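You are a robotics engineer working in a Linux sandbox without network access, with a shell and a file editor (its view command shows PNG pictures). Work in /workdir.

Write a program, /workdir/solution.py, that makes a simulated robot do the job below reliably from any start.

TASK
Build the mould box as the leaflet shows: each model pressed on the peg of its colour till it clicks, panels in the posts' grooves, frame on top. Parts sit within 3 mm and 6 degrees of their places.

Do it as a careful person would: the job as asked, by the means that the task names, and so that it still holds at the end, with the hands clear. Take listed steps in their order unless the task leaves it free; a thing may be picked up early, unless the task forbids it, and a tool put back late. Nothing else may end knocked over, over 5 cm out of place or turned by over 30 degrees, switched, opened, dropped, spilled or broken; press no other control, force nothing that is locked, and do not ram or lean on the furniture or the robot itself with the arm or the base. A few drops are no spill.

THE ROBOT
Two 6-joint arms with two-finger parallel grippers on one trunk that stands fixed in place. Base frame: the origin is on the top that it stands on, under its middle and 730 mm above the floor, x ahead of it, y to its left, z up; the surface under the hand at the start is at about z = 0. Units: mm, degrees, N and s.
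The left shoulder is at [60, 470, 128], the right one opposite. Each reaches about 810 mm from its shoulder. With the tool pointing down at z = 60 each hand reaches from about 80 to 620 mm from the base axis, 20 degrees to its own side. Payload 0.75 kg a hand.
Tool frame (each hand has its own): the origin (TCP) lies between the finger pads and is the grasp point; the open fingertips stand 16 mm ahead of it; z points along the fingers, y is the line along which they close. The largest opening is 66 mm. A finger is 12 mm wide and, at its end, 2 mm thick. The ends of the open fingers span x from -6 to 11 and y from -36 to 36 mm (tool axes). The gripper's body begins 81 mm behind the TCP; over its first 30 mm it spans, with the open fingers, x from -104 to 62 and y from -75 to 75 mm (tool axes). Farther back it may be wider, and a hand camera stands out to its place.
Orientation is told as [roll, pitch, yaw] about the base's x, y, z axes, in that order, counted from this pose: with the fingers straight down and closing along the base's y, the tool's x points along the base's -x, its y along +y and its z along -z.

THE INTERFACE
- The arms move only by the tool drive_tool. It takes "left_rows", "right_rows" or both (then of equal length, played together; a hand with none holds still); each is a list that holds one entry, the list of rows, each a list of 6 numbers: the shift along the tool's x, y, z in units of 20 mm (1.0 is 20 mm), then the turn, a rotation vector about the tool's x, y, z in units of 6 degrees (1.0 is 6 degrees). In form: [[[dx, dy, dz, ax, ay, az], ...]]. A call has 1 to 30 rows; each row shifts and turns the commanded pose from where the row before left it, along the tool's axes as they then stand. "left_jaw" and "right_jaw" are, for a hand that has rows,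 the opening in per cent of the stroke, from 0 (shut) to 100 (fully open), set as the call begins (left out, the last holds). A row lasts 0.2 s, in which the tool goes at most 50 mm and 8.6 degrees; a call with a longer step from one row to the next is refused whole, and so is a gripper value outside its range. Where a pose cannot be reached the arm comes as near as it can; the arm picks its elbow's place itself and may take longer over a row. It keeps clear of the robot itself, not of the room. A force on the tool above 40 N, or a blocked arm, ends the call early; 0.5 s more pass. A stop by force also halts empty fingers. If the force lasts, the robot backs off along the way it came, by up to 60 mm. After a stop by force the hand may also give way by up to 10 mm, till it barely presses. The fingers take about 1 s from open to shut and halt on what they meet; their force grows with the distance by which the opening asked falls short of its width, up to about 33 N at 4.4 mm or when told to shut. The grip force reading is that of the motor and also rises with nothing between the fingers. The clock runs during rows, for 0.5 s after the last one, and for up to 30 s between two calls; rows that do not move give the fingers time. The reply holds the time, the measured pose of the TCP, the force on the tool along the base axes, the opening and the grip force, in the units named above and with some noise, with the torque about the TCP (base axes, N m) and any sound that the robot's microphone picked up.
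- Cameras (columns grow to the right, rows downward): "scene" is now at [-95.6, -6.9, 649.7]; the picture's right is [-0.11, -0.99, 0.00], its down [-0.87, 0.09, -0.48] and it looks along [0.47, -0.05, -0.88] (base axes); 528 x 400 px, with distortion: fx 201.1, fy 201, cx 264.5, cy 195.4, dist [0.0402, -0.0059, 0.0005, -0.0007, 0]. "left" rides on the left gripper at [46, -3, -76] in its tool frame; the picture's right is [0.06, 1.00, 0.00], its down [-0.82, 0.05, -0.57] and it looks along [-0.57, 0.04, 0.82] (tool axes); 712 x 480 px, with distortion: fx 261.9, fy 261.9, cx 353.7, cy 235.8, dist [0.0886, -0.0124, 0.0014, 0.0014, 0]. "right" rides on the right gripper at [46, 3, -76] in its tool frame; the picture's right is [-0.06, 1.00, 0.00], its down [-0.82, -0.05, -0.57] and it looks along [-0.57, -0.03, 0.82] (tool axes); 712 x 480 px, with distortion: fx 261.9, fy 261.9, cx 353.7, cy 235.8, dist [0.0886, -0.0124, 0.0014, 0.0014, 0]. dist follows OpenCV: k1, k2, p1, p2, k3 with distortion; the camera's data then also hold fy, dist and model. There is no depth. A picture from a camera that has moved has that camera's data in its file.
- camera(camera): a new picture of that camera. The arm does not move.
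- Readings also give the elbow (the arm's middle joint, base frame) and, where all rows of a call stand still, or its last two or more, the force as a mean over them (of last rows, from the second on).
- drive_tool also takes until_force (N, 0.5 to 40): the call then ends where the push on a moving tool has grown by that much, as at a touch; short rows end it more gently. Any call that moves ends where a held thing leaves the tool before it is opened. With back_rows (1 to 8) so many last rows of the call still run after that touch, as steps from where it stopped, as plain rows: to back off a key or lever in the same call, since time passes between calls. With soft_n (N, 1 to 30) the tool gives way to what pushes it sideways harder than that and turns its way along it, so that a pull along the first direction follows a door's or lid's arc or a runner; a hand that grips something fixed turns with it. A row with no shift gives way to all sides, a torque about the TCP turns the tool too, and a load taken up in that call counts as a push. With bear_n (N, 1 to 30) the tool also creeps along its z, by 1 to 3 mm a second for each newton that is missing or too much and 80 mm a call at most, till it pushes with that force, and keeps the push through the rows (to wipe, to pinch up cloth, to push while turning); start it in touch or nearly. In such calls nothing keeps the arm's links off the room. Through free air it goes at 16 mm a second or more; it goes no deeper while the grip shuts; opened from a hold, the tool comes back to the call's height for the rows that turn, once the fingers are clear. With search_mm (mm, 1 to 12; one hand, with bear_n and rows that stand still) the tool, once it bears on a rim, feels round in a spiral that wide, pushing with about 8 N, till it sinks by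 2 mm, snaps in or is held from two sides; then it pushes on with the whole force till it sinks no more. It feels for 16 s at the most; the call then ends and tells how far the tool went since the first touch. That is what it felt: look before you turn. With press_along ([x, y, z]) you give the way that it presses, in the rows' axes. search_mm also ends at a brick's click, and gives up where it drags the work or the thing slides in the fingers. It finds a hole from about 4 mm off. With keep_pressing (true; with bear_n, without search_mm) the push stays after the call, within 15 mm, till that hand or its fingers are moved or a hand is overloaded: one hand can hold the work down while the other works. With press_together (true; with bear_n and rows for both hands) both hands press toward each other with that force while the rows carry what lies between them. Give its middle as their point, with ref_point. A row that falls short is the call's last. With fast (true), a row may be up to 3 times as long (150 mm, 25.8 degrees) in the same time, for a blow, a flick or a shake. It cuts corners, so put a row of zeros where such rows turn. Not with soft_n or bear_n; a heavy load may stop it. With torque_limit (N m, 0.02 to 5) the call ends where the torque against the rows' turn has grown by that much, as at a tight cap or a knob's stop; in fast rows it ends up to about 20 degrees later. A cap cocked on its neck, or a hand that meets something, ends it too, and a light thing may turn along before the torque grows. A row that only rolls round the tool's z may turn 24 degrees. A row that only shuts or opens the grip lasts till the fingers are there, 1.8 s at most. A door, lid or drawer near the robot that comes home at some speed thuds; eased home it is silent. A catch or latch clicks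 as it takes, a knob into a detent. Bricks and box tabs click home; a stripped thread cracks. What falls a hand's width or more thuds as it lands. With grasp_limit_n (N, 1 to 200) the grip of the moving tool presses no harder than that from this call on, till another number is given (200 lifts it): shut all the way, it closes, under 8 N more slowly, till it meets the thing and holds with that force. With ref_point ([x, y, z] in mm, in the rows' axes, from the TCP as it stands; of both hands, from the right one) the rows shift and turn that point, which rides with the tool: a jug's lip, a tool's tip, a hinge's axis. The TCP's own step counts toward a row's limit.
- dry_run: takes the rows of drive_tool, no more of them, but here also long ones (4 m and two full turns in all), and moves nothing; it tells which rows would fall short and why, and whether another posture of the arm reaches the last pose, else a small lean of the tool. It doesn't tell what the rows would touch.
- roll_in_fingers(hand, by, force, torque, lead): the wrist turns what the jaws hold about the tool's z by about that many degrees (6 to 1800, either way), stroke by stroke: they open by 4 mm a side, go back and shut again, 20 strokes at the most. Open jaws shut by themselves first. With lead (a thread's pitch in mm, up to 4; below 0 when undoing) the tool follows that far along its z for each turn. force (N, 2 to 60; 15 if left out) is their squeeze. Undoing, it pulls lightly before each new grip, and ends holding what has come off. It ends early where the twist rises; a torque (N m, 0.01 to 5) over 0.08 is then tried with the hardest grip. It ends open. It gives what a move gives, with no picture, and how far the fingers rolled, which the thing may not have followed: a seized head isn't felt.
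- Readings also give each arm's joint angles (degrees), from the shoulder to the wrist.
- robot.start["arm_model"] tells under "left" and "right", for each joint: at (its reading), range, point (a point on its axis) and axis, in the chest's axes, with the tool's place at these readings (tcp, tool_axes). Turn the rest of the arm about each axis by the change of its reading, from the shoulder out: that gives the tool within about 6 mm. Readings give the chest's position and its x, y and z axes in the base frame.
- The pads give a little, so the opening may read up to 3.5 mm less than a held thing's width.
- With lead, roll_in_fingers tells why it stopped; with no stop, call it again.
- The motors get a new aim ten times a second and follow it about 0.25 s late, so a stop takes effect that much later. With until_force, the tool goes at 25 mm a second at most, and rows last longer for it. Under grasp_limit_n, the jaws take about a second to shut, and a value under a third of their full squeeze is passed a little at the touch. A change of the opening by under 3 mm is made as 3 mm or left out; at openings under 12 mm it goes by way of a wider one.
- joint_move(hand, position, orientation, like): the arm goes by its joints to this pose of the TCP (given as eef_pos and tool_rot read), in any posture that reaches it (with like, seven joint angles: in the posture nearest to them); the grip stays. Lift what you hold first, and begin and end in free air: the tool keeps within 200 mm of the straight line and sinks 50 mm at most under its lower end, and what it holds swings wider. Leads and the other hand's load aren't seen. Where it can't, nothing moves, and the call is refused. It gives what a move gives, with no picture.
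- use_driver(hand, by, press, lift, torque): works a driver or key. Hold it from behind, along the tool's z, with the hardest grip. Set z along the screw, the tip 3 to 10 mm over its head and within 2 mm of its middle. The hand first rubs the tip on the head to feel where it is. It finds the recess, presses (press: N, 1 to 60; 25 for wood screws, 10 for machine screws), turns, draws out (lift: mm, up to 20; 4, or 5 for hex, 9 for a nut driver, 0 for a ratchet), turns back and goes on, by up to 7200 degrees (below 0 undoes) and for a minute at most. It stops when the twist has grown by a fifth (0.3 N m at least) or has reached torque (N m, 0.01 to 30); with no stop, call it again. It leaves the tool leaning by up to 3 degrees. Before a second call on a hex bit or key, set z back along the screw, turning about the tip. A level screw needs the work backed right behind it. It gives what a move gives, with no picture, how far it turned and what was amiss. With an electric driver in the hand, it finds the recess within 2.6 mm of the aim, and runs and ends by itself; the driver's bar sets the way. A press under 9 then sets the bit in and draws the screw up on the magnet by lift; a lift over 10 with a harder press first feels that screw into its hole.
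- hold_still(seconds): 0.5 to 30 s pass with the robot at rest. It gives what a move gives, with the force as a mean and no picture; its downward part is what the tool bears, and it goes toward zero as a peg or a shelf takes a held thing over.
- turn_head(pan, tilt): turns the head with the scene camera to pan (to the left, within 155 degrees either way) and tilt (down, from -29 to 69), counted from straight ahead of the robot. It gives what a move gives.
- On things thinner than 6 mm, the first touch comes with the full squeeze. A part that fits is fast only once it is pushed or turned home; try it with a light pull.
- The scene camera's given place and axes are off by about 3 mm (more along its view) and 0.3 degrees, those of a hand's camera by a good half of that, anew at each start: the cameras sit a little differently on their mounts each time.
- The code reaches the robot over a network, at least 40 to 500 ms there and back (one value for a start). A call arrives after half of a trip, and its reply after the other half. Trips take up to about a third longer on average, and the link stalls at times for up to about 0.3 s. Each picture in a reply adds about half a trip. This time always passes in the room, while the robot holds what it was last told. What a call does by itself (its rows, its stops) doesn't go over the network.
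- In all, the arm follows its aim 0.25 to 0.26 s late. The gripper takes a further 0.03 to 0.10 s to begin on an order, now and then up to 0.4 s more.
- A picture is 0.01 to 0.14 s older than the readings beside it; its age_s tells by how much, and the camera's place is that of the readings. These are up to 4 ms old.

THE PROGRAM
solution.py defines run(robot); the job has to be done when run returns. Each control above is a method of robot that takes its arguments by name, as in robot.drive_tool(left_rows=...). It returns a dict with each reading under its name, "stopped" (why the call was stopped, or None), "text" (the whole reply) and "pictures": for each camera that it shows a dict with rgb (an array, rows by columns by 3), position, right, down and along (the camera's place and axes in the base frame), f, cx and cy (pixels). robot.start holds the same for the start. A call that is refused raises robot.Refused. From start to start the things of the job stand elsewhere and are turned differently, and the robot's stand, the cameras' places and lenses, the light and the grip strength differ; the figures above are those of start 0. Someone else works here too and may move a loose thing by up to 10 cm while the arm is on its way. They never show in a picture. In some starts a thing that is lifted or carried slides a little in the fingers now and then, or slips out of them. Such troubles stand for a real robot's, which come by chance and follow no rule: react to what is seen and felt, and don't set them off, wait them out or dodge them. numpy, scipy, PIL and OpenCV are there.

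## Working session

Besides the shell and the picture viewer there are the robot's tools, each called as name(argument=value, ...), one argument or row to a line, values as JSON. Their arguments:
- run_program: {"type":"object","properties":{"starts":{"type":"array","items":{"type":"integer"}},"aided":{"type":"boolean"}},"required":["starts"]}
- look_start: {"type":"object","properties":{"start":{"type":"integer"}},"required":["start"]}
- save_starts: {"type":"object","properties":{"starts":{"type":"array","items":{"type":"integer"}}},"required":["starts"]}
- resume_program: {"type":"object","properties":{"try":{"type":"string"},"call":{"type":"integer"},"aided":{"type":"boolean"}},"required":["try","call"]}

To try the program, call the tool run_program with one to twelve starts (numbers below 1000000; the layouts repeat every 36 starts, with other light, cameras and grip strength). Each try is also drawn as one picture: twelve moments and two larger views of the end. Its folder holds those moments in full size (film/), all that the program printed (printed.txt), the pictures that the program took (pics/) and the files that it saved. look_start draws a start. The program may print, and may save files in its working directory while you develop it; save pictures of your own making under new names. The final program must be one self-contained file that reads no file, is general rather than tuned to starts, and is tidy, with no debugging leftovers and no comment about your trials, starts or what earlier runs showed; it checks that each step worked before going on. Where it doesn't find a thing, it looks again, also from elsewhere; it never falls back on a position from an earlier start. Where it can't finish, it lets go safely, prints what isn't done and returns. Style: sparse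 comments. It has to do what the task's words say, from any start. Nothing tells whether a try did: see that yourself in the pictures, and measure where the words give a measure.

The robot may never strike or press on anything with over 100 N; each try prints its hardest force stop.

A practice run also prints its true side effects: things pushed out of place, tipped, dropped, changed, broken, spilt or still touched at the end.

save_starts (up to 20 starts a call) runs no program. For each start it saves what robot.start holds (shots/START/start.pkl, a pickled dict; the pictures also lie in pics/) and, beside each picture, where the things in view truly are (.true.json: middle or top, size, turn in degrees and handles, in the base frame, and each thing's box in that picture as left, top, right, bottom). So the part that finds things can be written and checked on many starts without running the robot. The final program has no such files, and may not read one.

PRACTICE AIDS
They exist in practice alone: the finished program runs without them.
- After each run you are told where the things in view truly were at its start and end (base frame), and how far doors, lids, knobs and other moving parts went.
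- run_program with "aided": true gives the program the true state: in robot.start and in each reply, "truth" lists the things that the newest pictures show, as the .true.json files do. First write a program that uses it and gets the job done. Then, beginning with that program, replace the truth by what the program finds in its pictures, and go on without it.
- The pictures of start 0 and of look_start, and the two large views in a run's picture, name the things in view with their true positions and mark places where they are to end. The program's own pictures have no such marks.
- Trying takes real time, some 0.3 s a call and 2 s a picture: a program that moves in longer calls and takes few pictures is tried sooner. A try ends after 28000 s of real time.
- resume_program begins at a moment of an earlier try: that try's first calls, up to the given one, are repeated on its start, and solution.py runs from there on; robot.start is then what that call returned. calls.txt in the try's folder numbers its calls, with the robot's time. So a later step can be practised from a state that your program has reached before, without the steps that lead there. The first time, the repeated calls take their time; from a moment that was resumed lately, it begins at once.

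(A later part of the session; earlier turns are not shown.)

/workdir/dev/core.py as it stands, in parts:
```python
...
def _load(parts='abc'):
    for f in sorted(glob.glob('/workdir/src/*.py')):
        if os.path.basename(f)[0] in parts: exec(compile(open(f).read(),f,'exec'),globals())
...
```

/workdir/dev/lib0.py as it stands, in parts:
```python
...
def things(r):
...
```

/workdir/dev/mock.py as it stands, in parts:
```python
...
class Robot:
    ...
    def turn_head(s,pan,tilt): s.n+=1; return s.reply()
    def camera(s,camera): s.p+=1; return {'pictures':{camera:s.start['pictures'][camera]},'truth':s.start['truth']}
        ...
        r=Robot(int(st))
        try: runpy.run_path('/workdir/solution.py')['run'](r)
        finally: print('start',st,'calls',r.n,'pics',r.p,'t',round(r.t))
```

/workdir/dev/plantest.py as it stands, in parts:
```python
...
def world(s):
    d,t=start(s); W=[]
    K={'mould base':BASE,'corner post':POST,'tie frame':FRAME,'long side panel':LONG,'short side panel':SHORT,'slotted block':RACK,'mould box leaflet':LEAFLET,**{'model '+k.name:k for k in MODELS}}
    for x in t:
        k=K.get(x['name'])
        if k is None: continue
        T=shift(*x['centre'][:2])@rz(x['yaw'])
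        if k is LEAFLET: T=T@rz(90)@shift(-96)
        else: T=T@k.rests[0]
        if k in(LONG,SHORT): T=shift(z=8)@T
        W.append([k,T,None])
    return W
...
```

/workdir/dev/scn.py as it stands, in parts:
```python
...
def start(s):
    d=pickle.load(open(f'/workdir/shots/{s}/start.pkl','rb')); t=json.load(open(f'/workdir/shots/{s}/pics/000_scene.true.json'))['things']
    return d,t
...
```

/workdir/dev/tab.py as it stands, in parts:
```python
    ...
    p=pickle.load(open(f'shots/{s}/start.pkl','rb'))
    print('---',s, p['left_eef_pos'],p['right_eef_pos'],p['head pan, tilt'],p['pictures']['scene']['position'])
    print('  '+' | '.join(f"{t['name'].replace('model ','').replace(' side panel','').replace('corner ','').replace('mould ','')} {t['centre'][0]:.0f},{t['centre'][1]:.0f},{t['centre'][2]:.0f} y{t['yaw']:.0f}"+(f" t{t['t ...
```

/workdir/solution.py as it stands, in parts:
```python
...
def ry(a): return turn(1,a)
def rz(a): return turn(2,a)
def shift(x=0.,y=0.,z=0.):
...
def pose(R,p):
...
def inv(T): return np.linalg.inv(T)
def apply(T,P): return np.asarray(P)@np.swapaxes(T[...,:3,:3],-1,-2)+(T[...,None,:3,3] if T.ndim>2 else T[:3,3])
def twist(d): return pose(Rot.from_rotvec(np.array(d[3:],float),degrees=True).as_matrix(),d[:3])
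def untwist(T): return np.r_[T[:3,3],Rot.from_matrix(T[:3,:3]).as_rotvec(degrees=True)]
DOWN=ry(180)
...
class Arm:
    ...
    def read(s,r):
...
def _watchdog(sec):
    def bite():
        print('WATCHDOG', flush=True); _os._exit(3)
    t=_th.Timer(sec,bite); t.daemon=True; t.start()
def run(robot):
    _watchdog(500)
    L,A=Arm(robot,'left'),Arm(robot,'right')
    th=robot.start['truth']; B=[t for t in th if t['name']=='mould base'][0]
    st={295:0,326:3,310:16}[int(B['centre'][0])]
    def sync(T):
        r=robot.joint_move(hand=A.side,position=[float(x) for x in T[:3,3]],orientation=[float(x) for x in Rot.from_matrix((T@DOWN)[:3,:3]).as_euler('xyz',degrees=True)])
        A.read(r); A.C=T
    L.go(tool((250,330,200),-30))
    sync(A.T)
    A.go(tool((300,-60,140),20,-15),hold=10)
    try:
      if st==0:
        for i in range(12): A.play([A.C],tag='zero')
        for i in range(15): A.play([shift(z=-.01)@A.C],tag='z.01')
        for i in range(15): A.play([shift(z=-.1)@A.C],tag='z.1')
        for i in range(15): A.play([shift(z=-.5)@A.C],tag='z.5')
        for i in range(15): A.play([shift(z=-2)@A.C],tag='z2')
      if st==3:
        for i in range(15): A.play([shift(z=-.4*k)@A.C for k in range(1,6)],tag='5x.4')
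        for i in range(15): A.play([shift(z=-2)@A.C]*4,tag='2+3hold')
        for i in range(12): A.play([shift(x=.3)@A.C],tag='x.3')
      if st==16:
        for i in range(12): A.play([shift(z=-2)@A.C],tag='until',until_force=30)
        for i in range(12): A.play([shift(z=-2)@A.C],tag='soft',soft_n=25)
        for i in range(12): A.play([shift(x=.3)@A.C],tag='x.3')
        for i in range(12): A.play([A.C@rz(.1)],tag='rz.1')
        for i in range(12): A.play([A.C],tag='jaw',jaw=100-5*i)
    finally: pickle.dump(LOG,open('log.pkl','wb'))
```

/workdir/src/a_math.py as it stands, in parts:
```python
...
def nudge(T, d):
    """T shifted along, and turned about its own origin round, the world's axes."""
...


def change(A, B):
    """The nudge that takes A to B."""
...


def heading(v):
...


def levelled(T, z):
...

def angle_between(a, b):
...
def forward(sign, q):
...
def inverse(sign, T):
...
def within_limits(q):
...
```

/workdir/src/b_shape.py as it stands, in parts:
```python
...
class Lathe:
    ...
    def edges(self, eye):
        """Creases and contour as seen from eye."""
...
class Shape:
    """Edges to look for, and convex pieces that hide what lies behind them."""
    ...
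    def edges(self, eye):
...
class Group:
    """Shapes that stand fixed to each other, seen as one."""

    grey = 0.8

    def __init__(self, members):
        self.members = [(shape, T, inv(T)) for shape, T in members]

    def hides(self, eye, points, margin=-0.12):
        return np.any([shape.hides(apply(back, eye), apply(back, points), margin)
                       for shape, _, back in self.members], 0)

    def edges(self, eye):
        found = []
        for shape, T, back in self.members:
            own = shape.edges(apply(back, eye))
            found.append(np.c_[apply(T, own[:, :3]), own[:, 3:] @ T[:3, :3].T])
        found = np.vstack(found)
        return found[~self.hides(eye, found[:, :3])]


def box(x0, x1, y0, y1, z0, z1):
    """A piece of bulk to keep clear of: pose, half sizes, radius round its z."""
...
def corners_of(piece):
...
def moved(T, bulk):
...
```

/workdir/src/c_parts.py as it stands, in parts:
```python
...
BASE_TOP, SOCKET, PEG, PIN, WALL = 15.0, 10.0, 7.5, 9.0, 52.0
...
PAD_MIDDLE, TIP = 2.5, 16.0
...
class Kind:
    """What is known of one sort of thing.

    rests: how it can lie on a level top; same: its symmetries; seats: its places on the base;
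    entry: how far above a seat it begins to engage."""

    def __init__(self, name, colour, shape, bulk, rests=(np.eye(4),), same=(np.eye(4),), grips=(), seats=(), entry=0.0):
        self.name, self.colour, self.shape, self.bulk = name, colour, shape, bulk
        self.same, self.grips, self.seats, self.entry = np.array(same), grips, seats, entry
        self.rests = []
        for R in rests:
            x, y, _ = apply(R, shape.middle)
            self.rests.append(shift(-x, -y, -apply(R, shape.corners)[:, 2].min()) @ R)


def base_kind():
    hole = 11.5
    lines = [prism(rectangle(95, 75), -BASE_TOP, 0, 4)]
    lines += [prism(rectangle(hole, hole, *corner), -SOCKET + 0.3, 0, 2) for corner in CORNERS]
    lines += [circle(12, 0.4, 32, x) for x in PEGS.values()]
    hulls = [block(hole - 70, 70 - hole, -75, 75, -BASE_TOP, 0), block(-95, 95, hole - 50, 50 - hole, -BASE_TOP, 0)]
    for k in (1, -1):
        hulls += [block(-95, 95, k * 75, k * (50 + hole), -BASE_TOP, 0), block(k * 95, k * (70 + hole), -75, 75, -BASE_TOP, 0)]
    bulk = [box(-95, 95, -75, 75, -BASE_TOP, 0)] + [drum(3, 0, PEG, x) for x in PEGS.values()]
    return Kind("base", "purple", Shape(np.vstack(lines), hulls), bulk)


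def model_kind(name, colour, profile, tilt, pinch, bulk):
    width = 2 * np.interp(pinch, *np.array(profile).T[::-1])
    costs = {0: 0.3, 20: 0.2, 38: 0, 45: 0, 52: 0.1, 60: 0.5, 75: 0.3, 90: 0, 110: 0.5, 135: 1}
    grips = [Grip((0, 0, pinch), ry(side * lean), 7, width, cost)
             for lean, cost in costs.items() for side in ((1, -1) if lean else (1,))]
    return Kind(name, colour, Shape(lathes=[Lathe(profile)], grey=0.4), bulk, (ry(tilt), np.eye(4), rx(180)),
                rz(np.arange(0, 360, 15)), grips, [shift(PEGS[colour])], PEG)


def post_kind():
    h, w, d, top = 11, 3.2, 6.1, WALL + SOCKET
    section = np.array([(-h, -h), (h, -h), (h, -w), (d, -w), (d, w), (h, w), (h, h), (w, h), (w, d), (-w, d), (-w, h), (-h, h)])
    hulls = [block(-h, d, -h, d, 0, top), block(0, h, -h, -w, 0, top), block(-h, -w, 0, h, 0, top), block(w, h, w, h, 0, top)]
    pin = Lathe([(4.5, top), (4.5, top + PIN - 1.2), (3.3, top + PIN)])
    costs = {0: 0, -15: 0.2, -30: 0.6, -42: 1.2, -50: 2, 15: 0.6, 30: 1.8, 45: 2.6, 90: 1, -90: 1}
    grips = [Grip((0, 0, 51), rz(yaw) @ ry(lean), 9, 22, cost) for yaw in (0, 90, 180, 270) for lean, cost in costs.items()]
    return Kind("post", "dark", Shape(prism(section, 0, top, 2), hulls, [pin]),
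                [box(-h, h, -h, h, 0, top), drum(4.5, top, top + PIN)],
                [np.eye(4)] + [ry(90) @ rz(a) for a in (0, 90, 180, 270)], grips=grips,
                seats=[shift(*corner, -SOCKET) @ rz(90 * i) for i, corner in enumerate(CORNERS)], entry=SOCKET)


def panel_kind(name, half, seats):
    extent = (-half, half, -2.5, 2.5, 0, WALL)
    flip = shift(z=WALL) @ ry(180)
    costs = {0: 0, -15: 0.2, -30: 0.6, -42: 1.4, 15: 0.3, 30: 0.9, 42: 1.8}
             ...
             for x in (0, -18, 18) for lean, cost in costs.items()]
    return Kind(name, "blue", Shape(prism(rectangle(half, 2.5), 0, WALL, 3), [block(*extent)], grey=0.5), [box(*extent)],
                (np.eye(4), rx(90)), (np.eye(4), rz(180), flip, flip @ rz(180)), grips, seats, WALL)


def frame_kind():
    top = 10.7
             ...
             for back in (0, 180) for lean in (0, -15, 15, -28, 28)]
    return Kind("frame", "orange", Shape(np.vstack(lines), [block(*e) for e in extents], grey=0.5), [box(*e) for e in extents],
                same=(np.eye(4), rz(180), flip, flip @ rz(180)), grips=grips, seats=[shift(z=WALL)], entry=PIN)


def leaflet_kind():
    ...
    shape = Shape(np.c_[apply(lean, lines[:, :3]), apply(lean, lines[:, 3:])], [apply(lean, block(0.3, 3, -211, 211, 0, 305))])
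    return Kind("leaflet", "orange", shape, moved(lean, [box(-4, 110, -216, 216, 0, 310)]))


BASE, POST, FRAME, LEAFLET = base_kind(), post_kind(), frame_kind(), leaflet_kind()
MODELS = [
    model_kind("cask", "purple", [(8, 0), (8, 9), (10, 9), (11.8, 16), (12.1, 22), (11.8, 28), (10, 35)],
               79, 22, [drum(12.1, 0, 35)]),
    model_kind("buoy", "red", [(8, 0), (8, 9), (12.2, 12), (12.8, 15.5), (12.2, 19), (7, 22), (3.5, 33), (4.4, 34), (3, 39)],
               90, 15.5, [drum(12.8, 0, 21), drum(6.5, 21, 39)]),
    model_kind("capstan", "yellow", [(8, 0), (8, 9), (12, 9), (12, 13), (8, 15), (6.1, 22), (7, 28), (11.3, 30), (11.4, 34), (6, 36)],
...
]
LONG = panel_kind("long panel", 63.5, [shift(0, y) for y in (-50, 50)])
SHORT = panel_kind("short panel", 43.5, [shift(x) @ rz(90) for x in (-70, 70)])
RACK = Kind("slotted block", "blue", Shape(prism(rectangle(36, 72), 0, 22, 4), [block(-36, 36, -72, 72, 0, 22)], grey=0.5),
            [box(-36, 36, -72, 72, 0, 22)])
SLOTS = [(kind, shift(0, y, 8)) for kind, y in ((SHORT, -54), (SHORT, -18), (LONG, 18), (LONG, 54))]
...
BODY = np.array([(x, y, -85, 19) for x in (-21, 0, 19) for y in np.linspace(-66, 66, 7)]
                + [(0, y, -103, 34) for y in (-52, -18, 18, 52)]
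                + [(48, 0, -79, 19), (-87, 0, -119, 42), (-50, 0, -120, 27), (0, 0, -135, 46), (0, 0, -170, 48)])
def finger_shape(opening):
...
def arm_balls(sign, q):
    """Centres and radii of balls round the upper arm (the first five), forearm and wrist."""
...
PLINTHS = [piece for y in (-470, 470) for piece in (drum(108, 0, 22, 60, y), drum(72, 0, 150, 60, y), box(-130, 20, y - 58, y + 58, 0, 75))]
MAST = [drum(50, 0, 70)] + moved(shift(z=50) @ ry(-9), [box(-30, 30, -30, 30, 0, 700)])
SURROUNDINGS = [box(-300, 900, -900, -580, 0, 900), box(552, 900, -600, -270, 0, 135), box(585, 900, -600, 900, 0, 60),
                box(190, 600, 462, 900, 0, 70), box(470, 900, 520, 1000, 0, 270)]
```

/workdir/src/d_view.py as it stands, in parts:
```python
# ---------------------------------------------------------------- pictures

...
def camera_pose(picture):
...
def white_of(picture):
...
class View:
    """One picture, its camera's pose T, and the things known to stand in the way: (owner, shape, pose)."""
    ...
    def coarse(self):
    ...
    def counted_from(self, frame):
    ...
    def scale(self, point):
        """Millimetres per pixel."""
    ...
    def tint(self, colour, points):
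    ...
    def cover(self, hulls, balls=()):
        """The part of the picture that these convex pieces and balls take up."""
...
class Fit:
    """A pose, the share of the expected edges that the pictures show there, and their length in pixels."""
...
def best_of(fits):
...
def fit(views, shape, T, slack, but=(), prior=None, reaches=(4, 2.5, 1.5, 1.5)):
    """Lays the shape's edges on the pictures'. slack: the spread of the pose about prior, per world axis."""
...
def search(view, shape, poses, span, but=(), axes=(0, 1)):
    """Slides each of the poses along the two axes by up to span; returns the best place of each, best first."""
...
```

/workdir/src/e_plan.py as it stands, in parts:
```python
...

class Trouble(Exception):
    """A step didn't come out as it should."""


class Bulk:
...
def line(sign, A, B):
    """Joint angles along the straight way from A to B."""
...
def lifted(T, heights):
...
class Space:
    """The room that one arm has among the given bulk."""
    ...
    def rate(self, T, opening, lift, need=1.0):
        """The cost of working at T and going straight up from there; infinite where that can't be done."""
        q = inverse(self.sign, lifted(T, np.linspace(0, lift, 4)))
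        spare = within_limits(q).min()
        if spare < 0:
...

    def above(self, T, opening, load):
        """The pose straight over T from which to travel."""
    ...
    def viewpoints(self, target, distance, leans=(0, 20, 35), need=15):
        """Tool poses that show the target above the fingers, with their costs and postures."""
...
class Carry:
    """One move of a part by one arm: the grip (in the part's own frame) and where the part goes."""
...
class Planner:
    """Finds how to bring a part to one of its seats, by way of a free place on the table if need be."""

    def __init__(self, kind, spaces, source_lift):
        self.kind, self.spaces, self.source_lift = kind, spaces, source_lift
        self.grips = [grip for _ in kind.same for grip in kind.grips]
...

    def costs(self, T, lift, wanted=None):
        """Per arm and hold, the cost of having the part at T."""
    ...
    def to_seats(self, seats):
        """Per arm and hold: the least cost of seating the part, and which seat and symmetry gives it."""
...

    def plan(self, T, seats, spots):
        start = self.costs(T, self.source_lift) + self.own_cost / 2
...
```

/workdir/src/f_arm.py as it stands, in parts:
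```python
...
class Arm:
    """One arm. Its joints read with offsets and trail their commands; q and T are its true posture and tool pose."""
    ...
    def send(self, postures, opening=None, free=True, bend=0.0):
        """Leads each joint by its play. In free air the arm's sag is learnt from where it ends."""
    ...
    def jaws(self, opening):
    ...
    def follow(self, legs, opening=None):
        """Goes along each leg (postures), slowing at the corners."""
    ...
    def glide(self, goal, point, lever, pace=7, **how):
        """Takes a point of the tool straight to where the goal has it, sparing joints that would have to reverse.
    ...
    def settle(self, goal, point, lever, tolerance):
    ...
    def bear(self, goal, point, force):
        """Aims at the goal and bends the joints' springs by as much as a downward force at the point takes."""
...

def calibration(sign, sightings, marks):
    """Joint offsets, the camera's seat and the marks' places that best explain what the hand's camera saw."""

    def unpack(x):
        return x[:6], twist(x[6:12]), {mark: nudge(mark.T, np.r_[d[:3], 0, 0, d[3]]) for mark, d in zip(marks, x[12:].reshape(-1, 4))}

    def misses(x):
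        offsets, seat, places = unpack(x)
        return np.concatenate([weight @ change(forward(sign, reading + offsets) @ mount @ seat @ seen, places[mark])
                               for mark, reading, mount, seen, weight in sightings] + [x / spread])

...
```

```bash
cd /workdir && python3 - <<'E'
import json
import numpy as np
a=[]
for s in range(36):
    for x in json.load(open(f'shots/{s}/pics/000_scene.true.json'))['things']:
        if 'leaflet' in x['name']: a.append(x['centre'][:2]+[x['yaw']])
print(np.min(a,0),np.max(a,0))
import pickle
print([pickle.load(open(f'shots/{s}/start.pkl','rb'))['head pan, tilt'] for s in range(12)])
print(pickle.load(open(f'shots/0/start.pkl','rb')).keys())
def sub(f,a,b,n=1):
    s=open(f).read(); assert a in s,(f,a); open(f,'w').write(s.replace(a,b,n))
sub('src/f_arm.py','def calibration(sign, sightings, marks):','def calibration(arm, sightings, marks):')
sub('src/f_arm.py','''x[:6], twist(x[6:12]), {mark: nudge(mark.T, np.r_[d[:3], 0, 0, d[3]]) for mark, d in zip(marks, x[12:].reshape(-1, 4))}''',
'''x[:6], arm.nominal_mount @ twist(x[6:12]), places''')
sub('src/f_arm.py','''    def unpack(x):
''','''    def unpack(x):
        places = {mark: nudge(T, np.r_[d[:3], 0, 0, d[3]]) for (mark, T), d in zip(marks.items(), x[12:].reshape(-1, 4))}
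''')
sub('src/f_arm.py','''        offsets, seat, places = unpack(x)
        return np.concatenate([weight @ change(forward(sign, reading + offsets) @ mount @ seat @ seen, places[mark])
                               for mark, reading, mount, seen, weight in sightings] + [x / spread])''',
'''        offsets, mount, places = unpack(x)
        return np.concatenate([weight @ change(forward(arm.sign, reading + offsets) @ mount @ seen, places[mark])
                               for mark, reading, seen, weight in sightings] + [x / spread])''')
sub('src/b_shape.py','''        self.members = [(shape, T, inv(T)) for shape, T in members]
''','''        self.members = [(shape, T, inv(T)) for shape, T in members]
        self.middle, self.radius, self.grey = members[0][0].middle, members[0][0].radius, members[0][0].grey
''')
sub('src/b_shape.py','''    grey = 0.8

''','')
sub('src/c_parts.py','''    entry: how far above a seat it begins to engage."""

    def __init__(self, name, colour, shape, bulk, rests=(np.eye(4),), same=(np.eye(4),), grips=(), seats=(), entry=0.0):
        self.name, self.colour, self.shape, self.bulk = name, colour, shape, bulk
''','''    entry: how far above a seat it begins to engage; patch: its colour, and that patch's radius and heights."""

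    def __init__(self, name, patch, shape, bulk, rests=(np.eye(4),), same=(np.eye(4),), grips=(), seats=(), entry=0.0):
        self.name, self.patch, self.shape, self.bulk = name, patch, shape, bulk
        self.lever = max(0.5, np.radians(norm(shape.high[:2])))
''')
sub('src/c_parts.py','Kind("base", "purple",','Kind("base", ("purple", 12, [BASE_TOP]),')
sub('src/c_parts.py','Kind(name, colour, Shape(lathes','Kind(name, (colour, 13, [13]), Shape(lathes')
sub('src/c_parts.py','Kind("post", "dark",','Kind("post", ("dark", 12, [12, 35, 58]),')
sub('src/c_parts.py','Kind(name, "blue",','Kind(name, ("blue", 40, [25]),')
sub('src/c_parts.py','Kind("frame", "orange",','Kind("frame", ("orange", 90, [9]),')
sub('src/c_parts.py','Kind("leaflet", "orange",','Kind("leaflet", None,')
sub('src/c_parts.py','Kind("slotted block", "blue",','Kind("slotted block", ("blue", 70, [35]),')
s=open('src/d_view.py').read().rstrip('\n')+'''


def track(view, shape, poses, span, slack, but=(), axes=(0, 1)):
    """The best fit near any of the poses; a thing that is large in the picture is first sought in a coarse copy."""
    large = shape.radius > 90 * view.scale(apply(poses[0], shape.middle))
    first, fits = view.coarse() if large else view, []
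    for prior in search(first, shape, poses, span, but, axes)[:3]:
        T = fit([first], shape, prior, slack, but).T if large else prior
        fits.append(fit([view], shape, T, slack, but, prior))
    return best_of(fits)


'''
open('src/d_view.py','w').write(s)

sub('src/e_plan.py','''        q = inverse(self.sign, lifted(T, np.linspace(0, lift, 4)))
''','''        q = inverse(self.sign, np.r_[lifted(T, np.linspace(0, lift, 4)), [T @ BACKED]])
''')
sub('src/e_plan.py','''class Trouble(Exception):''','''BACKED = shift(z=-32)  # where the hand stands for its last look before a grip


class Trouble(Exception):''')
s=open('src/e_plan.py').read()
i=s.index('    def plan(self, T, seats, spots):')
s=s[:i]+'''    def holding(self, sign, hold):
        """The table of costs for a part that this arm already has, about so."""
        table = np.full((2, len(self.holds)), np.inf)
        apart = [norm(change(hold, other) * [0.3, 0.3, 0.3, 1, 1, 1]) for other in self.holds]
        table[[space.sign for space in self.spaces].index(sign), np.argmin(apart)] = 0
        return table

    def plan(self, start, seats, spots):
        """start: the costs of taking hold; seats: the free ones by number; spots: places on the table with penalties."""
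        start = start + self.own_cost / 2
        end, which = self.to_seats(list(seats.values()))
        end = end + self.own_cost / 2
        row, i = np.unravel_index((start + end).argmin(), start.shape)
        seat, turned = divmod(which[row, i], len(self.kind.same))
        key = list(seats)[seat]
        goal = seats[key] @ self.kind.same[turned] @ self.grips[i].T @ inv(self.holds[i])
        best = Carry(start[row, i] + end[row, i], self.spaces[row].sign, self.grips[i], self.holds[i], goal, key)
        if not np.isfinite(start).any() or not np.isfinite(end).any():
            return best
        wanted = (start < start.min() + 2.5) | (end < end.min() + 2.5)
        for penalty, spot in spots:
            if RELAY + penalty + start.min() + end.min() > best.cost - 0.3:
                break
            there = self.costs(spot, 40, wanted) + self.own_cost / 2
            row, i = np.unravel_index((start + there).argmin(), start.shape)
            cost = RELAY + penalty + start[row, i] + there[row, i] + min((there + end).min(), end.min() + 2 * RELAY)
            if cost < best.cost:
                best = Carry(cost, self.spaces[row].sign, self.grips[i], self.holds[i], spot)
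        return best


'''
s=s.replace('''    def __init__(self, kind, spaces, source_lift):
        self.kind, self.spaces, self.source_lift = kind, spaces, source_lift''','''    def __init__(self, kind, spaces):
        self.kind, self.spaces = kind, spaces''').replace("BACKED = ","RELAY = 4.0  # the cost of setting a part down on the way\nBACKED = ")
open('src/e_plan.py','w').write(s)
E
cat > src/g_job.py <<'E'
# ---------------------------------------------------------------- knowing where things are

AREA = (-50, 570, -500, 455)
SURE, FAIR = 0.55, 0.42  # shares of a shape's edges that a picture has to show
RESTING = (15, 15, 1.2, 0.6, 0.6, 15)
UNCALIBRATED = (20, 20, 15, 4, 4, 6)
HELD = (2, 1.2, 2, 1.5, 3, 1.5)
OWN_BULK = [corners_of(piece) for piece in PLINTHS + MAST]


class Lost(Trouble):
    """A thing isn't where it was last seen."""


class Thing:
    """A thing on the table, or on its holder: the base, the slotted block or an arm."""

    def __init__(self, kind, T, holder=None):
        self.kind, self.seat, self.studied, self.gripped = kind, None, False, 0.0
        self.put(T, holder)

    def put(self, T, holder=None):
        self.holder, self.local = holder, T if holder is None else inv(holder.T) @ T

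    @property
    def T(self):
        return self.local if self.holder is None else self.holder.T @ self.local

    @property
    def middle(self):
        return apply(self.T, self.kind.shape.middle)


def aligned(kind, T, like):
    """Of the poses that look the same as T, the one nearest to like."""
    poses = T @ (kind.same if len(kind.shape.lines) else rz(np.arange(360)))
    return poses[np.einsum("kij,ij->k", poses[:, :3, :3], like[:3, :3]).argmax()]


def about(point, turned):
    return shift(*point) @ turned @ shift(*-point)


class Table:
    """The things on the table, as far as the cameras have shown them."""

    def __init__(self, robot):
        self.robot, self.things, self.phantoms = robot, [], []
        self.whites = {name: white_of(picture) for name, picture in robot.start["pictures"].items()}
        self.arms = [Arm(robot, "right"), Arm(robot, "left")]

    def of_kind(self, kind):
        return [thing for thing in self.things if thing.kind is kind]

    @property
    def base(self):
        return self.of_kind(BASE)[0]

    def assembly(self, thing):
        """The shape of the thing with all that sits on it, and those things."""
        riders = [other for other in self.things if other.holder is thing]
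        if not riders:
            return thing.kind.shape, [thing]
        return Group([(thing.kind.shape, np.eye(4))] + [(other.kind.shape, other.local) for other in riders]), [thing] + riders

    def picture(self, camera):
        return self.robot.camera(camera=camera)["pictures"][camera]

    def furnish(self, view, arms):
        view.blockers = [(arm, finger_shape(arm.width), arm.T) for arm in arms]
        view.blockers += [(thing, thing.kind.shape, thing.T) for thing in self.things]
        return view

    def overview(self):
        picture = self.picture("scene")
        return self.furnish(View(picture, camera_pose(picture), self.whites["scene"]), self.arms)

    def look(self, arm):
        picture = self.picture(arm.side)
        arm.reading = inverse(arm.sign, camera_pose(picture) @ inv(arm.nominal_mount))
        return self.furnish(View(picture, arm.T @ arm.mount, self.whites[arm.side]), [arm])

    def covered(self, view, but):
        """What of the picture is taken up by the robot and by other known things."""
        hulls = [apply(T, hull) for owner, shape, T in view.blockers if owner not in but for hull in shape.hulls]
        balls = []
        for arm in self.arms:
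            balls += [*np.c_[arm_balls(arm.sign, arm.q)], *np.c_[apply(arm.T, BODY[:, :3]), BODY[:, 3]]]
        ahead = [ball for ball in balls if (ball[:3] - view.T[:3, 3]) @ view.T[:3, 2] > 2.5 * ball[3] + 40]
        return view.cover(hulls + OWN_BULK, ahead)

    def candidates(self, view, kind, but, area=AREA):
        return view.spots(*kind.patch, area, self.covered(view, but))

    def locate(self, view, thing, place, rests, slack=RESTING):
        """The best fit of the thing lying about that place, turned any way."""
        shape, but = self.assembly(thing)
        size = norm(thing.kind.shape.high[:2]) if thing.kind in (BASE, RACK, FRAME, LONG, SHORT) else 18
        step = np.clip(170 * view.scale(np.r_[place, 20]) / size, 4, 12)
        poses = [shift(*place) @ rz(a) @ rest for rest in rests for a in np.arange(0, 360, step)]
        found = track(view, shape, poses, 6 + 0.3 * thing.kind.patch[1], slack, but)
        twins = [about(apply(found.T, shape.middle), rz(a)) @ found.T for a in (90, 180, 270)]
        found = best_of([found] + [track(view, shape, [T], 3, slack, but) for T in twins if found.length])
        if thing.kind is BASE:
            red, yellow = (view.tint(c, apply(found.T, [(x, y, 2) for x in (-38, 38) for y in (-6, 6)])) for c in ("red", "yellow"))
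            if (red - yellow) @ [1, 1, -1, -1] < 0:
                found.T = found.T @ rz(180)
        return found

    def seek(self, view, thing, span=9, slack=RESTING):
        """The thing in a hand's picture: where it was, or else anywhere near."""
        (shape, but), kind, found = self.assembly(thing), thing.kind, Fit(thing.T)
        if thing.studied:
            poses = [about(thing.middle, rz(a)) @ thing.T for a in (0, -3, 3, -6, 6)]
            found = track(view, shape, poses, span, slack, but)
        x, y, _ = thing.middle
        for rests in (kind.rests[:1], kind.rests[1:]):
            if found.share < SURE and rests and thing.holder is None:
                area = max(x - 140, AREA[0]), min(x + 140, AREA[1]), max(y - 140, AREA[2]), min(y + 140, AREA[3])
                places = [place for score, place in self.candidates(view, kind, but, area)[:3] if score > 0.06]
                if kind is POST:
                    others = [other.middle[:2] for other in self.of_kind(POST) if other is not thing]
                    places = [place for place in places if all(norm(place - other) > 20 for other in others)]
                    places = sorted(places, key=lambda place: norm(place - (x, y)))[:2]
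                found = best_of([found] + [self.locate(view, thing, place, rests, slack) for place in places])
        show(view, kind.name, shape, found, but)  # DBG
        if found.share < FAIR:
            raise Lost(f"the {kind.name} isn't where it was")
        found.T = aligned(kind, found.T, thing.T)
        return found

    def sight(self, view, thing):
        """Brings the thing's pose up to date; tells how far off that was."""
        holder, before = thing.holder, thing.T
        if holder:
            self.sight(view, holder)
            before = thing.T
            found = fit([view], thing.kind.shape, before, (1.5, 1.5, 0.7, 1, 1, 1), [thing])
            show(view, thing.kind.name, thing.kind.shape, found, [thing])  # DBG
            thing.put(found.T if found.share > FAIR else before, holder)
        else:
            thing.put(self.seek(view, thing).T)
        thing.studied = True
        return change(before, thing.T)

    def survey_large(self, view, kind):
        known = self.of_kind(kind)
        if known and known[0].holder:
            return
        thing = known[0] if known else Thing(kind, shift(x=-900))
        if not known:
            self.things += [thing] + [Thing(panel, thing.T @ T, thing) for panel, T in SLOTS if kind is RACK]
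        shape, but = self.assembly(thing)
        if kind is LEAFLET:
            found = track(view, shape, [shift(480, 30) @ rz(a) for a in range(-15, 16, 3)], 190, RESTING, self.things)
        else:
            places = [place for _, place in self.candidates(view, kind, but)[:3]]
            found = best_of(self.locate(view, thing, place, kind.rests) for place in places)
        show(view, kind.name, shape, found, but)  # DBG
        if found.share < 0.3:
            if not known:
                self.things = [other for other in self.things if other not in but]
        elif not known or norm(change(thing.T, aligned(kind, found.T, thing.T))) > 9:
            thing.put(levelled(found.T, kind.rests[0][2, 3]))
            thing.studied = True

    def survey_small(self, view, kind):
        loose = [thing for thing in self.of_kind(kind) if thing.holder is None]
        wanted = len(kind.seats) - len(self.of_kind(kind)) + len(loose)
        places = [place for score, place in self.candidates(view, kind, loose)
                  if score > 0.03 and all(norm(place - other) > 15 for other in self.phantoms)][:wanted]
        note("spots", kind.name, [(round(float(s), 2), p) for s, p in self.candidates(view, kind, loose)[:wanted + 2]])  # DBG
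        for thing in loose:
            near = [place for place in places if norm(place - thing.middle[:2]) < 16]
            if near:
                places = [place for place in places if place is not near[0]]
            else:
                self.things.remove(thing)
        self.things += [Thing(kind, shift(*place) @ kind.rests[0]) for place in places]

    def survey(self):
        view = self.overview()
        for kind in (LEAFLET, BASE, RACK, FRAME):
            self.survey_large(self.furnish(view, self.arms), kind)
        for kind in MODELS + [POST, LONG, SHORT]:
            self.survey_small(self.furnish(view, self.arms), kind)
        check(self)  # DBG

    def bulk(self, but=None):
        pieces = [piece for thing in self.things if thing is not but for piece in moved(thing.T, thing.kind.bulk)]
        if not self.of_kind(LEAFLET):
            pieces += [box(-100, 600, -500, 500, 0, 80)] + moved(shift(435) @ ry(26.5), [box(0, 200, -300, 400, 0, 310)])
        return MAST + SURROUNDINGS + pieces

    def space(self, arm, but=None):
        parked = box(190, 410, 385 * arm.sign, 555 * arm.sign, 200, 480)
        return Space(arm.sign, self.bulk(but or arm.held) + [parked])

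    def free_spots(self, thing):
        """Places to set the thing down on the way, with a penalty for each."""
        kind, random = thing.kind, np.random.default_rng(len(self.phantoms))
        cells = np.array([(x, y, 20.0) for x in range(90, 480, 40) for y in range(-320, 330, 40)])
        gaps = Bulk(self.bulk(thing) + PLINTHS).gap(cells[:, None], norm(kind.shape.high[None, :2], axis=1))
        rests = [rz(a) @ kind.rests[0] for a in range(0, 360 // min(len(kind.same), 2) if kind not in MODELS else 360, 45)]
        aim = (thing.middle[:2] + self.base.middle[:2]) / 2
        spots = [(norm(cell[:2] - aim) / 300 + (40 - gap) / 30 + 0.3 * random.random(), shift(*cell[:2]) @ rest)
                 for cell, gap in zip(cells, gaps) if gap > 22 for rest in rests + [np.eye(4)] * (kind in MODELS)]
        return sorted(spots, key=lambda spot: spot[0])[:150]


E
cat > src/h_work.py <<'E'
# ---------------------------------------------------------------- the job

class Job(Table):
    def travel(self, arm, goal, opening=None):
        space, load = self.space(arm), None
        widest = max(arm.opening, opening or 0)
        if arm.held:
            points = np.vstack([arm.held.kind.shape.lines[:, :3], arm.held.kind.shape.corners])
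            points = apply(arm.held.local, points[::len(points) // 60 + 1])
            load, widest = np.c_[points, np.full(len(points), 2.0)], arm.held.gripped
        up, over = space.above(arm.T, widest, load), space.above(goal, widest, load)
        route = space.route(inverse(arm.sign, up), inverse(arm.sign, over), widest, load)
        arm.parked = False
        if opening is not None and opening > arm.opening:
            arm.follow([line(arm.sign, arm.T, up)])
            arm.follow([route, line(arm.sign, over, goal)], opening)
        else:
            arm.follow([line(arm.sign, arm.T, up), route, line(arm.sign, over, goal)], opening)

    def park(self, arm):
        if not arm.parked:
            self.travel(arm, shift(300, -470 * arm.sign, 220) @ DOWN)
            arm.parked = True

    def use(self, sign):
        arm, other = sorted(self.arms, key=lambda arm: arm.sign != sign)
        self.park(other)
        return arm

    def look_round(self, tries=3):
        """Surveys the table with the arms out of the way, from other head angles too if something is missing."""
        for arm in self.arms:
            self.park(arm)
        for pan, tilt in [(0, 60), (-14, 52), (14, 67)][:tries]:
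            self.robot.turn_head(pan=pan, tilt=tilt)
            self.survey()
            if all(len(self.of_kind(kind)) >= max(len(kind.seats), 1) for kind in [BASE, RACK, FRAME, POST] + MODELS):
                break

    def calibrate(self, arm, marks):
        """Learns the arm's joint offsets and its camera's seat from views of things whose shapes are known."""
        self.use(arm.sign)
        places, sightings, taken, space = {mark: mark.T for mark in marks}, [], [], self.space(arm)
        options = {mark: [option for distance in (115, 165) for option in
                          zip(*space.viewpoints(mark.middle, distance, (0, 18, 34, 48), 35))] for mark in marks}
        for mark in [marks[i] for i in (0, 0, 1, 1, 1, 0, 0, 0, 1, 1)]:
            if not options[mark]:
                continue

            def worth(option):
                T, q = option
                novelty = min([norm((q - other) * [0.7, 1, 1, 0.8, 1, 0.45]) for other in taken], default=T[2, 3] / 2)
                return min(novelty, 110) - 0.12 * abs(q - arm.q).max() - 1.1 * max(0, angle_between(T[:3, 2], (0, 0, -1)) - 20)

            T, q = max(options[mark], key=worth)
            taken.append(q)
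            self.travel(arm, T, 66)
            view = self.look(arm)
            try:
                found = self.seek(view, mark, 40 if len(sightings) < 2 else 20, UNCALIBRATED)
            except Lost:
                continue
            weight = inv(np.linalg.cholesky(found.spread + np.diag(np.repeat([0.3, 0.1], 3) ** 2)))
            sightings.append((mark, arm.reading, inv(view.T) @ found.T, weight))
            arm.offsets, arm.mount, solved, misses = calibration(arm, sightings, places)
            note("calibration", arm.side, mark.kind.name, arm.offsets, untwist(inv(arm.nominal_mount) @ arm.mount), misses, [T[:3, 3] for T in solved.values()])  # DBG
            for thing, T in solved.items():
                thing.put(T)
            if len(sightings) >= 7:
                break
        if len(sightings) < 5 or np.sort(misses)[-2] > 4:
            raise Lost(f"the {arm.side} arm's views don't agree")
        arm.calibrated = True

    def view_of(self, thing, shun, distance=75, arms=None):
        """Brings a hand's camera to look at the thing, from another side than the postures in shun."""
        options = []
        for arm in arms or self.arms:
            target = thing.middle
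            for T, q in zip(*self.space(arm).viewpoints(target, distance + thing.kind.shape.radius, (0, 18, 34, 48))):
                cost = angle_between(T[:3, 2], (0, 0, -1)) / 14 + abs(q[5]) / 120 + abs(q - arm.q).max() / 200 + arm.parked
                cost += norm(target[:2] - (60, -470 * arm.sign)) / 150 + max(0, 1 - within_limits(q) / 15)
                options.append((cost + sum(4 * (norm(q - other) < 70) for other in shun), arm, T, q))
        if not options:
            raise Lost(f"no hand can get a view of the {thing.kind.name}")
        _, arm, T, q = min(options, key=lambda option: option[0])
        shun.append(q)
        self.travel(self.use(arm.sign), T, 66)
        return self.look(arm)

    def study(self, thing):
        shun = []
        for _ in range(2):
            try:
                return self.sight(self.view_of(thing, shun), thing)
            except Lost as trouble:
                failure = trouble
        self.phantoms.append(thing.middle[:2])
        self.things.remove(thing)
        raise failure

    def plan(self, thing):
        kind, arm = thing.kind, thing.holder
        planner = Planner(kind, [self.space(each, thing) for each in self.arms])
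        start = planner.holding(arm.sign, inv(thing.local)) if arm in self.arms else planner.costs(thing.T, 40)
        taken = [other.seat for other in self.of_kind(kind)]
        seats = {i: self.base.T @ T for i, T in enumerate(kind.seats) if i not in taken}
        carry = planner.plan(start, seats, self.free_spots(thing))
        note("plan", kind.name, carry.cost, carry.sign, carry.seat, carry.goal[:3, 3], "lean", angle_between((thing.T @ carry.hold)[:3, 2], (0, 0, -1)), angle_between((carry.goal @ carry.hold)[:3, 2], (0, 0, -1)))  # DBG
        if not np.isfinite(carry.cost):
            raise Trouble(f"no way to bring the {kind.name} to its place")
        return carry

    def pick(self, thing, carry):
        arm, before = self.use(carry.sign), thing.T
        self.travel(arm, thing.T @ carry.hold @ BACKED, carry.grip.opening)
        self.sight(self.look(arm), thing)
        off = change(before @ carry.hold, thing.T @ carry.hold)
        if norm(off[:3]) > 12 or norm(off[3:]) > 12:
            raise Trouble(f"the {thing.kind.name} has moved")
        goal, pads = thing.T @ carry.hold, (PAD_MIDDLE, 0, 8)
        arm.glide(goal @ shift(z=-7), pads, 0.6, pace=10)
        arm.settle(goal, pads, 0.6, 0.6)
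        arm.jaws(0)
        note("gripped", arm.width, carry.grip.width, untwist(inv(goal) @ arm.T))  # DBG
        if abs(arm.width + 1.2 - carry.grip.width) > 3.5:
            arm.jaws(carry.grip.opening)
            thing.studied = thing.holder is not None
            raise Trouble(f"the fingers missed the {thing.kind.name}")
        slid = untwist(inv(arm.T) @ goal) * [1, 0, 1, 0, 1, 0]
        thing.holder, thing.local, thing.gripped, thing.seat = arm, twist(slid) @ inv(carry.hold), arm.width, None
        arm.held = thing
        arm.glide(shift(z=24) @ arm.T, pads, thing.kind.lever, pace=6)
        return arm

    def check_hold(self, view, arm):
        """Measures how the part sits in the fingers."""
        thing, own = arm.held, view.counted_from(arm.T)
        shape = thing.kind.shape
        found = fit([own], shape, thing.local, HELD, [thing])
        if found.share < SURE:
            poses = [about(np.array([PAD_MIDDLE, 0, 8]), ry(a)) @ thing.local for a in range(-32, 33, 4)]
            found = best_of([found, track(own, shape, poses, 14, HELD, [thing], (0, 2))])
        show(own, "held " + thing.kind.name, shape, found, [thing], untwist(found.T @ inv(thing.local)))  # DBG
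        if found.share < 0.33:
            raise Trouble(f"can't see how the {thing.kind.name} sits in the fingers")
        thing.local = found.T
        self.furnish(view, [arm])

    def see_base(self, view):
        """The base's pose as this picture has it, which also takes up what the calibration leaves."""
        base, slack = self.base, (4, 4, 1.5, 0.5, 0.5, 1.5)
        shape, but = self.assembly(base)
        found = best_of([fit([view], shape, base.T, slack, but), track(view, shape, [base.T], 8, slack, but)])
        show(view, "base", shape, found, but, change(base.T, found.T))  # DBG
        if found.share < FAIR:
            raise Lost("the base isn't where it was")
        base.put(levelled(found.T, BASE_TOP))
        return found.T

    def line_up(self, arm, place):
        """Holds the part just over its seat, by sight; returns the seat's pose."""
        thing = arm.held
        kind = thing.kind
        for gap in (8, 2.5, 2.5, 2.5, 2.5, 2.5):
            view = self.look(arm)
            self.check_hold(view, arm)
            seat = self.see_base(view) @ place
            off = change(shift(z=kind.entry + 2.5) @ seat, thing.T)
            note("line up", off)  # DBG
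            if norm(off[:2]) < 0.4 and abs(off[2]) < 1.6 and kind.lever * norm(off[3:]) < 0.6:
                break
            gap = 8 if off[2] > 11 else 2.5
            arm.settle(shift(z=kind.entry + gap) @ seat @ inv(thing.local), thing.local[:3, 3], kind.lever, 0.25 if gap < 8 else 1)
        return seat

    def insert(self, arm, index):
        thing = arm.held
        kind, place = thing.kind, thing.kind.seats[index]

        def height():
            return change(seat, thing.T)[2]

        def lower_to(level, pace):
            arm.glide(shift(z=level - height()) @ arm.T, thing.local[:3, 3], kind.lever, pace, free=level > kind.entry)
            note("lowered", level, change(seat, thing.T), arm.force, arm.clicked)  # DBG

        for _ in range(5):
            seat = self.line_up(arm, place)
            lower_to(kind.entry - 4.5, 3)
            if height() < kind.entry - 2.5:
                break
            lower_to(kind.entry + 3, 4)
        else:
            raise Trouble(f"the {kind.name} won't enter its seat")
        lower_to(-1, 6)
        clicked = arm.clicked
        for force in (5, 10, 15, 20, 25, 30, 35):
            if clicked or kind not in MODELS and height() < 1.2 and force > 5:
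                break
            arm.bear(shift(z=-max(height(), 0) - 0.5) @ arm.T, thing.local[:3, 3], force)
            clicked = arm.clicked
            note("bear", force, change(seat, thing.T), arm.force, arm.clicked)  # DBG
        arm.send([arm.q] * 2, free=False)
        thing.seat = index
        self.let_go(arm, self.base.T @ place, self.base)
        view = self.look(arm)
        seat = self.see_base(view) @ place
        found = fit([view], kind.shape, seat, (2, 2, 3, 3, 3, 3), [thing])
        show(view, "seated " + kind.name, kind.shape, found, [thing], change(seat, found.T))  # DBG

    def let_go(self, arm, T, holder=None):
        thing, arm.held = arm.held, None
        thing.put(T, holder)
        arm.jaws(min(thing.gripped + 14, 66))
        arm.glide(shift(z=34) @ arm.T, (0, 0, 0), 1, pace=9)

    def set_down(self, arm, goal):
        thing = arm.held
        self.check_hold(self.look(arm), arm)
        tool, foot = goal @ inv(thing.local), apply(thing.local, thing.kind.shape.middle)
        arm.settle(shift(z=3) @ tool, foot, thing.kind.lever, 1)
        arm.glide(shift(z=-1.5) @ tool, foot, thing.kind.lever, pace=2.5, free=False)
        note("set down", change(goal, thing.T), arm.force)  # DBG
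        arm.send([arm.q], free=False)
        self.let_go(arm, goal)
        self.sight(self.look(arm), thing)

    def deliver(self, arm, carry):
        thing = arm.held
        if carry.seat is None:
            self.travel(arm, shift(z=22) @ carry.goal @ inv(thing.local))
            return self.set_down(arm, carry.goal)
        seat = self.base.T @ thing.kind.seats[carry.seat]
        thing.local = thing.local @ inv(carry.goal) @ seat
        self.travel(arm, shift(z=thing.kind.entry + 20) @ seat @ inv(thing.local))
        self.insert(arm, carry.seat)

    def advance(self, kind):
        """Takes one part of this kind a step nearer to its seat."""
        waiting = [thing for thing in self.of_kind(kind) if thing.seat is None]
        if not waiting:
            raise Lost(f"no {kind.name} is in sight")
        thing = max(waiting, key=lambda thing: (thing.holder in self.arms, thing.studied and not thing.holder, abs(thing.middle[1])))
        if thing.holder in self.arms:
            return self.deliver(thing.holder, self.plan(thing))
        if not thing.studied and not thing.holder:
            self.study(thing)
        carry = self.plan(thing)
        self.deliver(self.pick(thing, carry), carry)

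    def seated(self, kind):
        return sum(thing.seat is not None for thing in self.of_kind(kind))

    def prepare(self):
        self.look_round()
        for arm, kind in zip(self.arms, (FRAME, RACK)):
            for _ in range(3):
                if not arm.calibrated:
                    try:
                        self.calibrate(arm, [self.base, self.of_kind(kind)[0]][::arm.sign])
                    except Lost as trouble:
                        print(trouble)
                        self.look_round()

    def build(self):
        self.prepare()
        for kind in MODELS + [POST, LONG, SHORT, FRAME]:
            for _ in range(6 + 3 * len(kind.seats)):
                if self.seated(kind) == len(kind.seats):
                    break
                checkpoint(self, kind)  # DBG
                try:
                    self.advance(kind)
                except Trouble as trouble:
                    print(trouble)
                    failed(self, trouble)  # DBG
                    if isinstance(trouble, Dropped):
                        for arm in self.arms:
                            if arm.held:
                                self.things.remove(arm.held)
                                arm.held = None
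                    if isinstance(trouble, (Lost, Dropped)):
                        self.look_round()
        for arm in self.arms:
            self.park(arm)


def run(robot):
    Job(robot).build()
E
cat > dev/tail.py <<'E'


# ======== development only
import os as _os, threading as _th, pickle as _pk, time as _tm, traceback as _tb
np.set_printoptions(precision=2, suppress=True, linewidth=200)
_S = dict(t=0.0, n=0, pic=0, truth=None, fails=0, log=None, shown=0)


def _fmt(a):
    if isinstance(a, float):
        return f"{a:.2f}"
    if isinstance(a, (list, tuple)):
        return "[" + ", ".join(map(_fmt, a)) + "]"
    return str(a)


def note(*a):
    if _S["log"] is None:
        _S["log"] = open("log.txt", "w")
    _S["log"].write(f"{_S['n']:4d} {_S['t']:6.1f} " + " ".join(map(_fmt, a)) + "\n")
    _S["log"].flush()


def trace(arm, reply, n):
    extra = [l for l in reply["text"].split("\n") if not any(l.startswith(k) for k in ("time", "left", "right", "chest", "head"))]
    note("   .", arm.side[0], n, arm.T[:3, 3].round(1), "lag", arm.command - arm.reading, "F", arm.force, "w", arm.width, reply["stopped"] or "", *extra)


def show(view, name, shape, found, but, *more):
    _S["shown"] += 1
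    note("fit", _S["shown"], name, found.share, round(found.length), found.T[:3, 3], *more)
    uv = view.edges(shape, found.T, but)[1] if found.length else np.zeros((0, 2))
    _pk.dump((_S["n"], _S["cam"], name, found.share, uv), open(f"fit{_S['shown']:03d}.pkl", "wb"))


def check(job):
    names = {"base": "mould base", "post": "corner post", "frame": "tie frame", "long panel": "long side panel", "short panel": "short side panel", "leaflet": "mould box leaflet"}
    out = []
    for thing in job.things:
        true = [t for t in _S["truth"] or [] if t["name"] in (names.get(thing.kind.name, thing.kind.name), "model " + thing.kind.name)]
        d = min([norm(np.array(t["centre"][:2]) - thing.middle[:2]) for t in true], default=-1)
        out.append(f"{thing.kind.name}{thing.middle.round()}{heading(thing.T[:3, 0]):.0f}:{d:.0f}")
    note("world", *out)


class _Stop(Exception):
    pass


def checkpoint(job, kind):
    note("==", kind.name)
    if kind.name == STOP_AT:
        raise _Stop


def failed(job, trouble):
    note("!! TROUBLE", type(trouble).__name__, trouble)
    _S["fails"] += 1
    if _S["fails"] >= MAX_FAILS:
        raise _Stop


class _Spy:
    def __init__(self, robot):
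        self.robot, self.start, self.Refused = robot, robot.start, robot.Refused
        self.file = open("replies.pkl", "wb")
        _pk.dump(dict(robot.start), self.file)

    def __getattr__(self, name):
        def call(**k):
            reply = getattr(self.robot, name)(**k)
            _S["n"] += 1
            _S["t"] = reply.get("time", _S["t"])
            if name == "camera":
                _S["cam"] = k["camera"]
                _S["truth"] = reply.get("truth")
            light = dict(reply)
            light["pictures"] = {c: {**p, "rgb": None} for c, p in reply.get("pictures", {}).items()}
            _pk.dump((name, k, light), self.file)
            self.file.flush()
            return reply
        return call


_run = run


def run(robot):
    def bite():
        print("WATCHDOG", flush=True)
        _os._exit(3)
    timer = _th.Timer(WATCHDOG, bite)
    timer.daemon = True
    timer.start()
    began = _tm.time()
    try:
        _run(_Spy(robot))
    except _Stop:
        print("stopped early")
    except Exception:
        note(_tb.format_exc())
        print(_tb.format_exc()[-700:])
    print("calls", _S["n"], "sim", _S["t"], "real", round(_tm.time() - began), "cpu", round(_tm.process_time()))
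E
cat > dev/build.py <<'E'
import sys,glob
# build.py final | build.py KEY=VALUE ...
text=''.join(open(f).read().rstrip('\n')+'\n\n\n' for f in sorted(glob.glob('/workdir/src/*.py'))).rstrip('\n')+'\n'
if sys.argv[1:]==['final']:
    text=''.join(l for l in text.splitlines(True) if not l.rstrip().endswith('# DBG'))
else:
    o=dict(STOP_AT='None',MAX_FAILS='6',WATCHDOG='2400'); o.update(a.split('=') for a in sys.argv[1:])
    text+=open('/workdir/dev/tail.py').read()+''.join(f'{k} = {v if v.isdigit() or v=="None" else repr(v)}\n' for k,v in o.items())
open('/workdir/solution.py','w').write(text); compile(text,'solution.py','exec'); print(len(text.splitlines()),'lines')
E
python3 dev/build.py STOP_AT=cask && cat runs/007_start0/pics/010_right.json && head -12 runs/007_start0/calls.txt
```

```text
[ 531. -160.  -94.] [620.  78. -86.]
[[-6.2, 61.6], [0.3, 55.3], [-4.3, 59.2], [-8.3, 64.2], [2.0, 65.8], [-8.0, 62.7], [-2.1, 63.2], [-9.3, 58.9], [5.9, 64.5], [-5.0, 63.1], [-3.1, 63.7], [-4.4, 65.6]]
dict_keys(['stopped', 'text', 'time', 'left_eef_pos', 'left_tool_rot', 'left_force', 'left_moment', 'left_grip_width', 'left_grasp_force', 'left_joint angles', 'left_elbow', 'right_eef_pos', 'right_tool_rot', 'right_force', 'right_moment', 'right_grip_width', 'right_grasp_force', 'right_joint angles', 'right_elbow', 'chest position', 'chest axes', 'head pan, tilt', 'pictures', 'arm_model'])
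1588 lines
{"position": [175.5, -138.7, 256.5], "right": [0.0654, 0.9966, 0.0506], "down": [0.7784, -0.0827, 0.6223], "along": [0.6243, -0.0013, -0.7812], "f": 261.9, "cx": 353.7, "cy": 235.8, "fy": 261.9, "dist": [0.0886, -0.0124, 0.0014, 0.0014, 0], "model": "radial", "age_s": 0.042}1 2.4 s drive_tool
2 4.1 s drive_tool
3 6.4 s drive_tool
4 7.6 s drive_tool
5 8.9 s drive_tool
6 10.1 s drive_tool
7 11.4 s drive_tool
8 11.5 s camera
9 16.5 s drive_tool
10 17.7 s drive_tool
11 19.0 s drive_tool
12 20.2 s drive_tool
```

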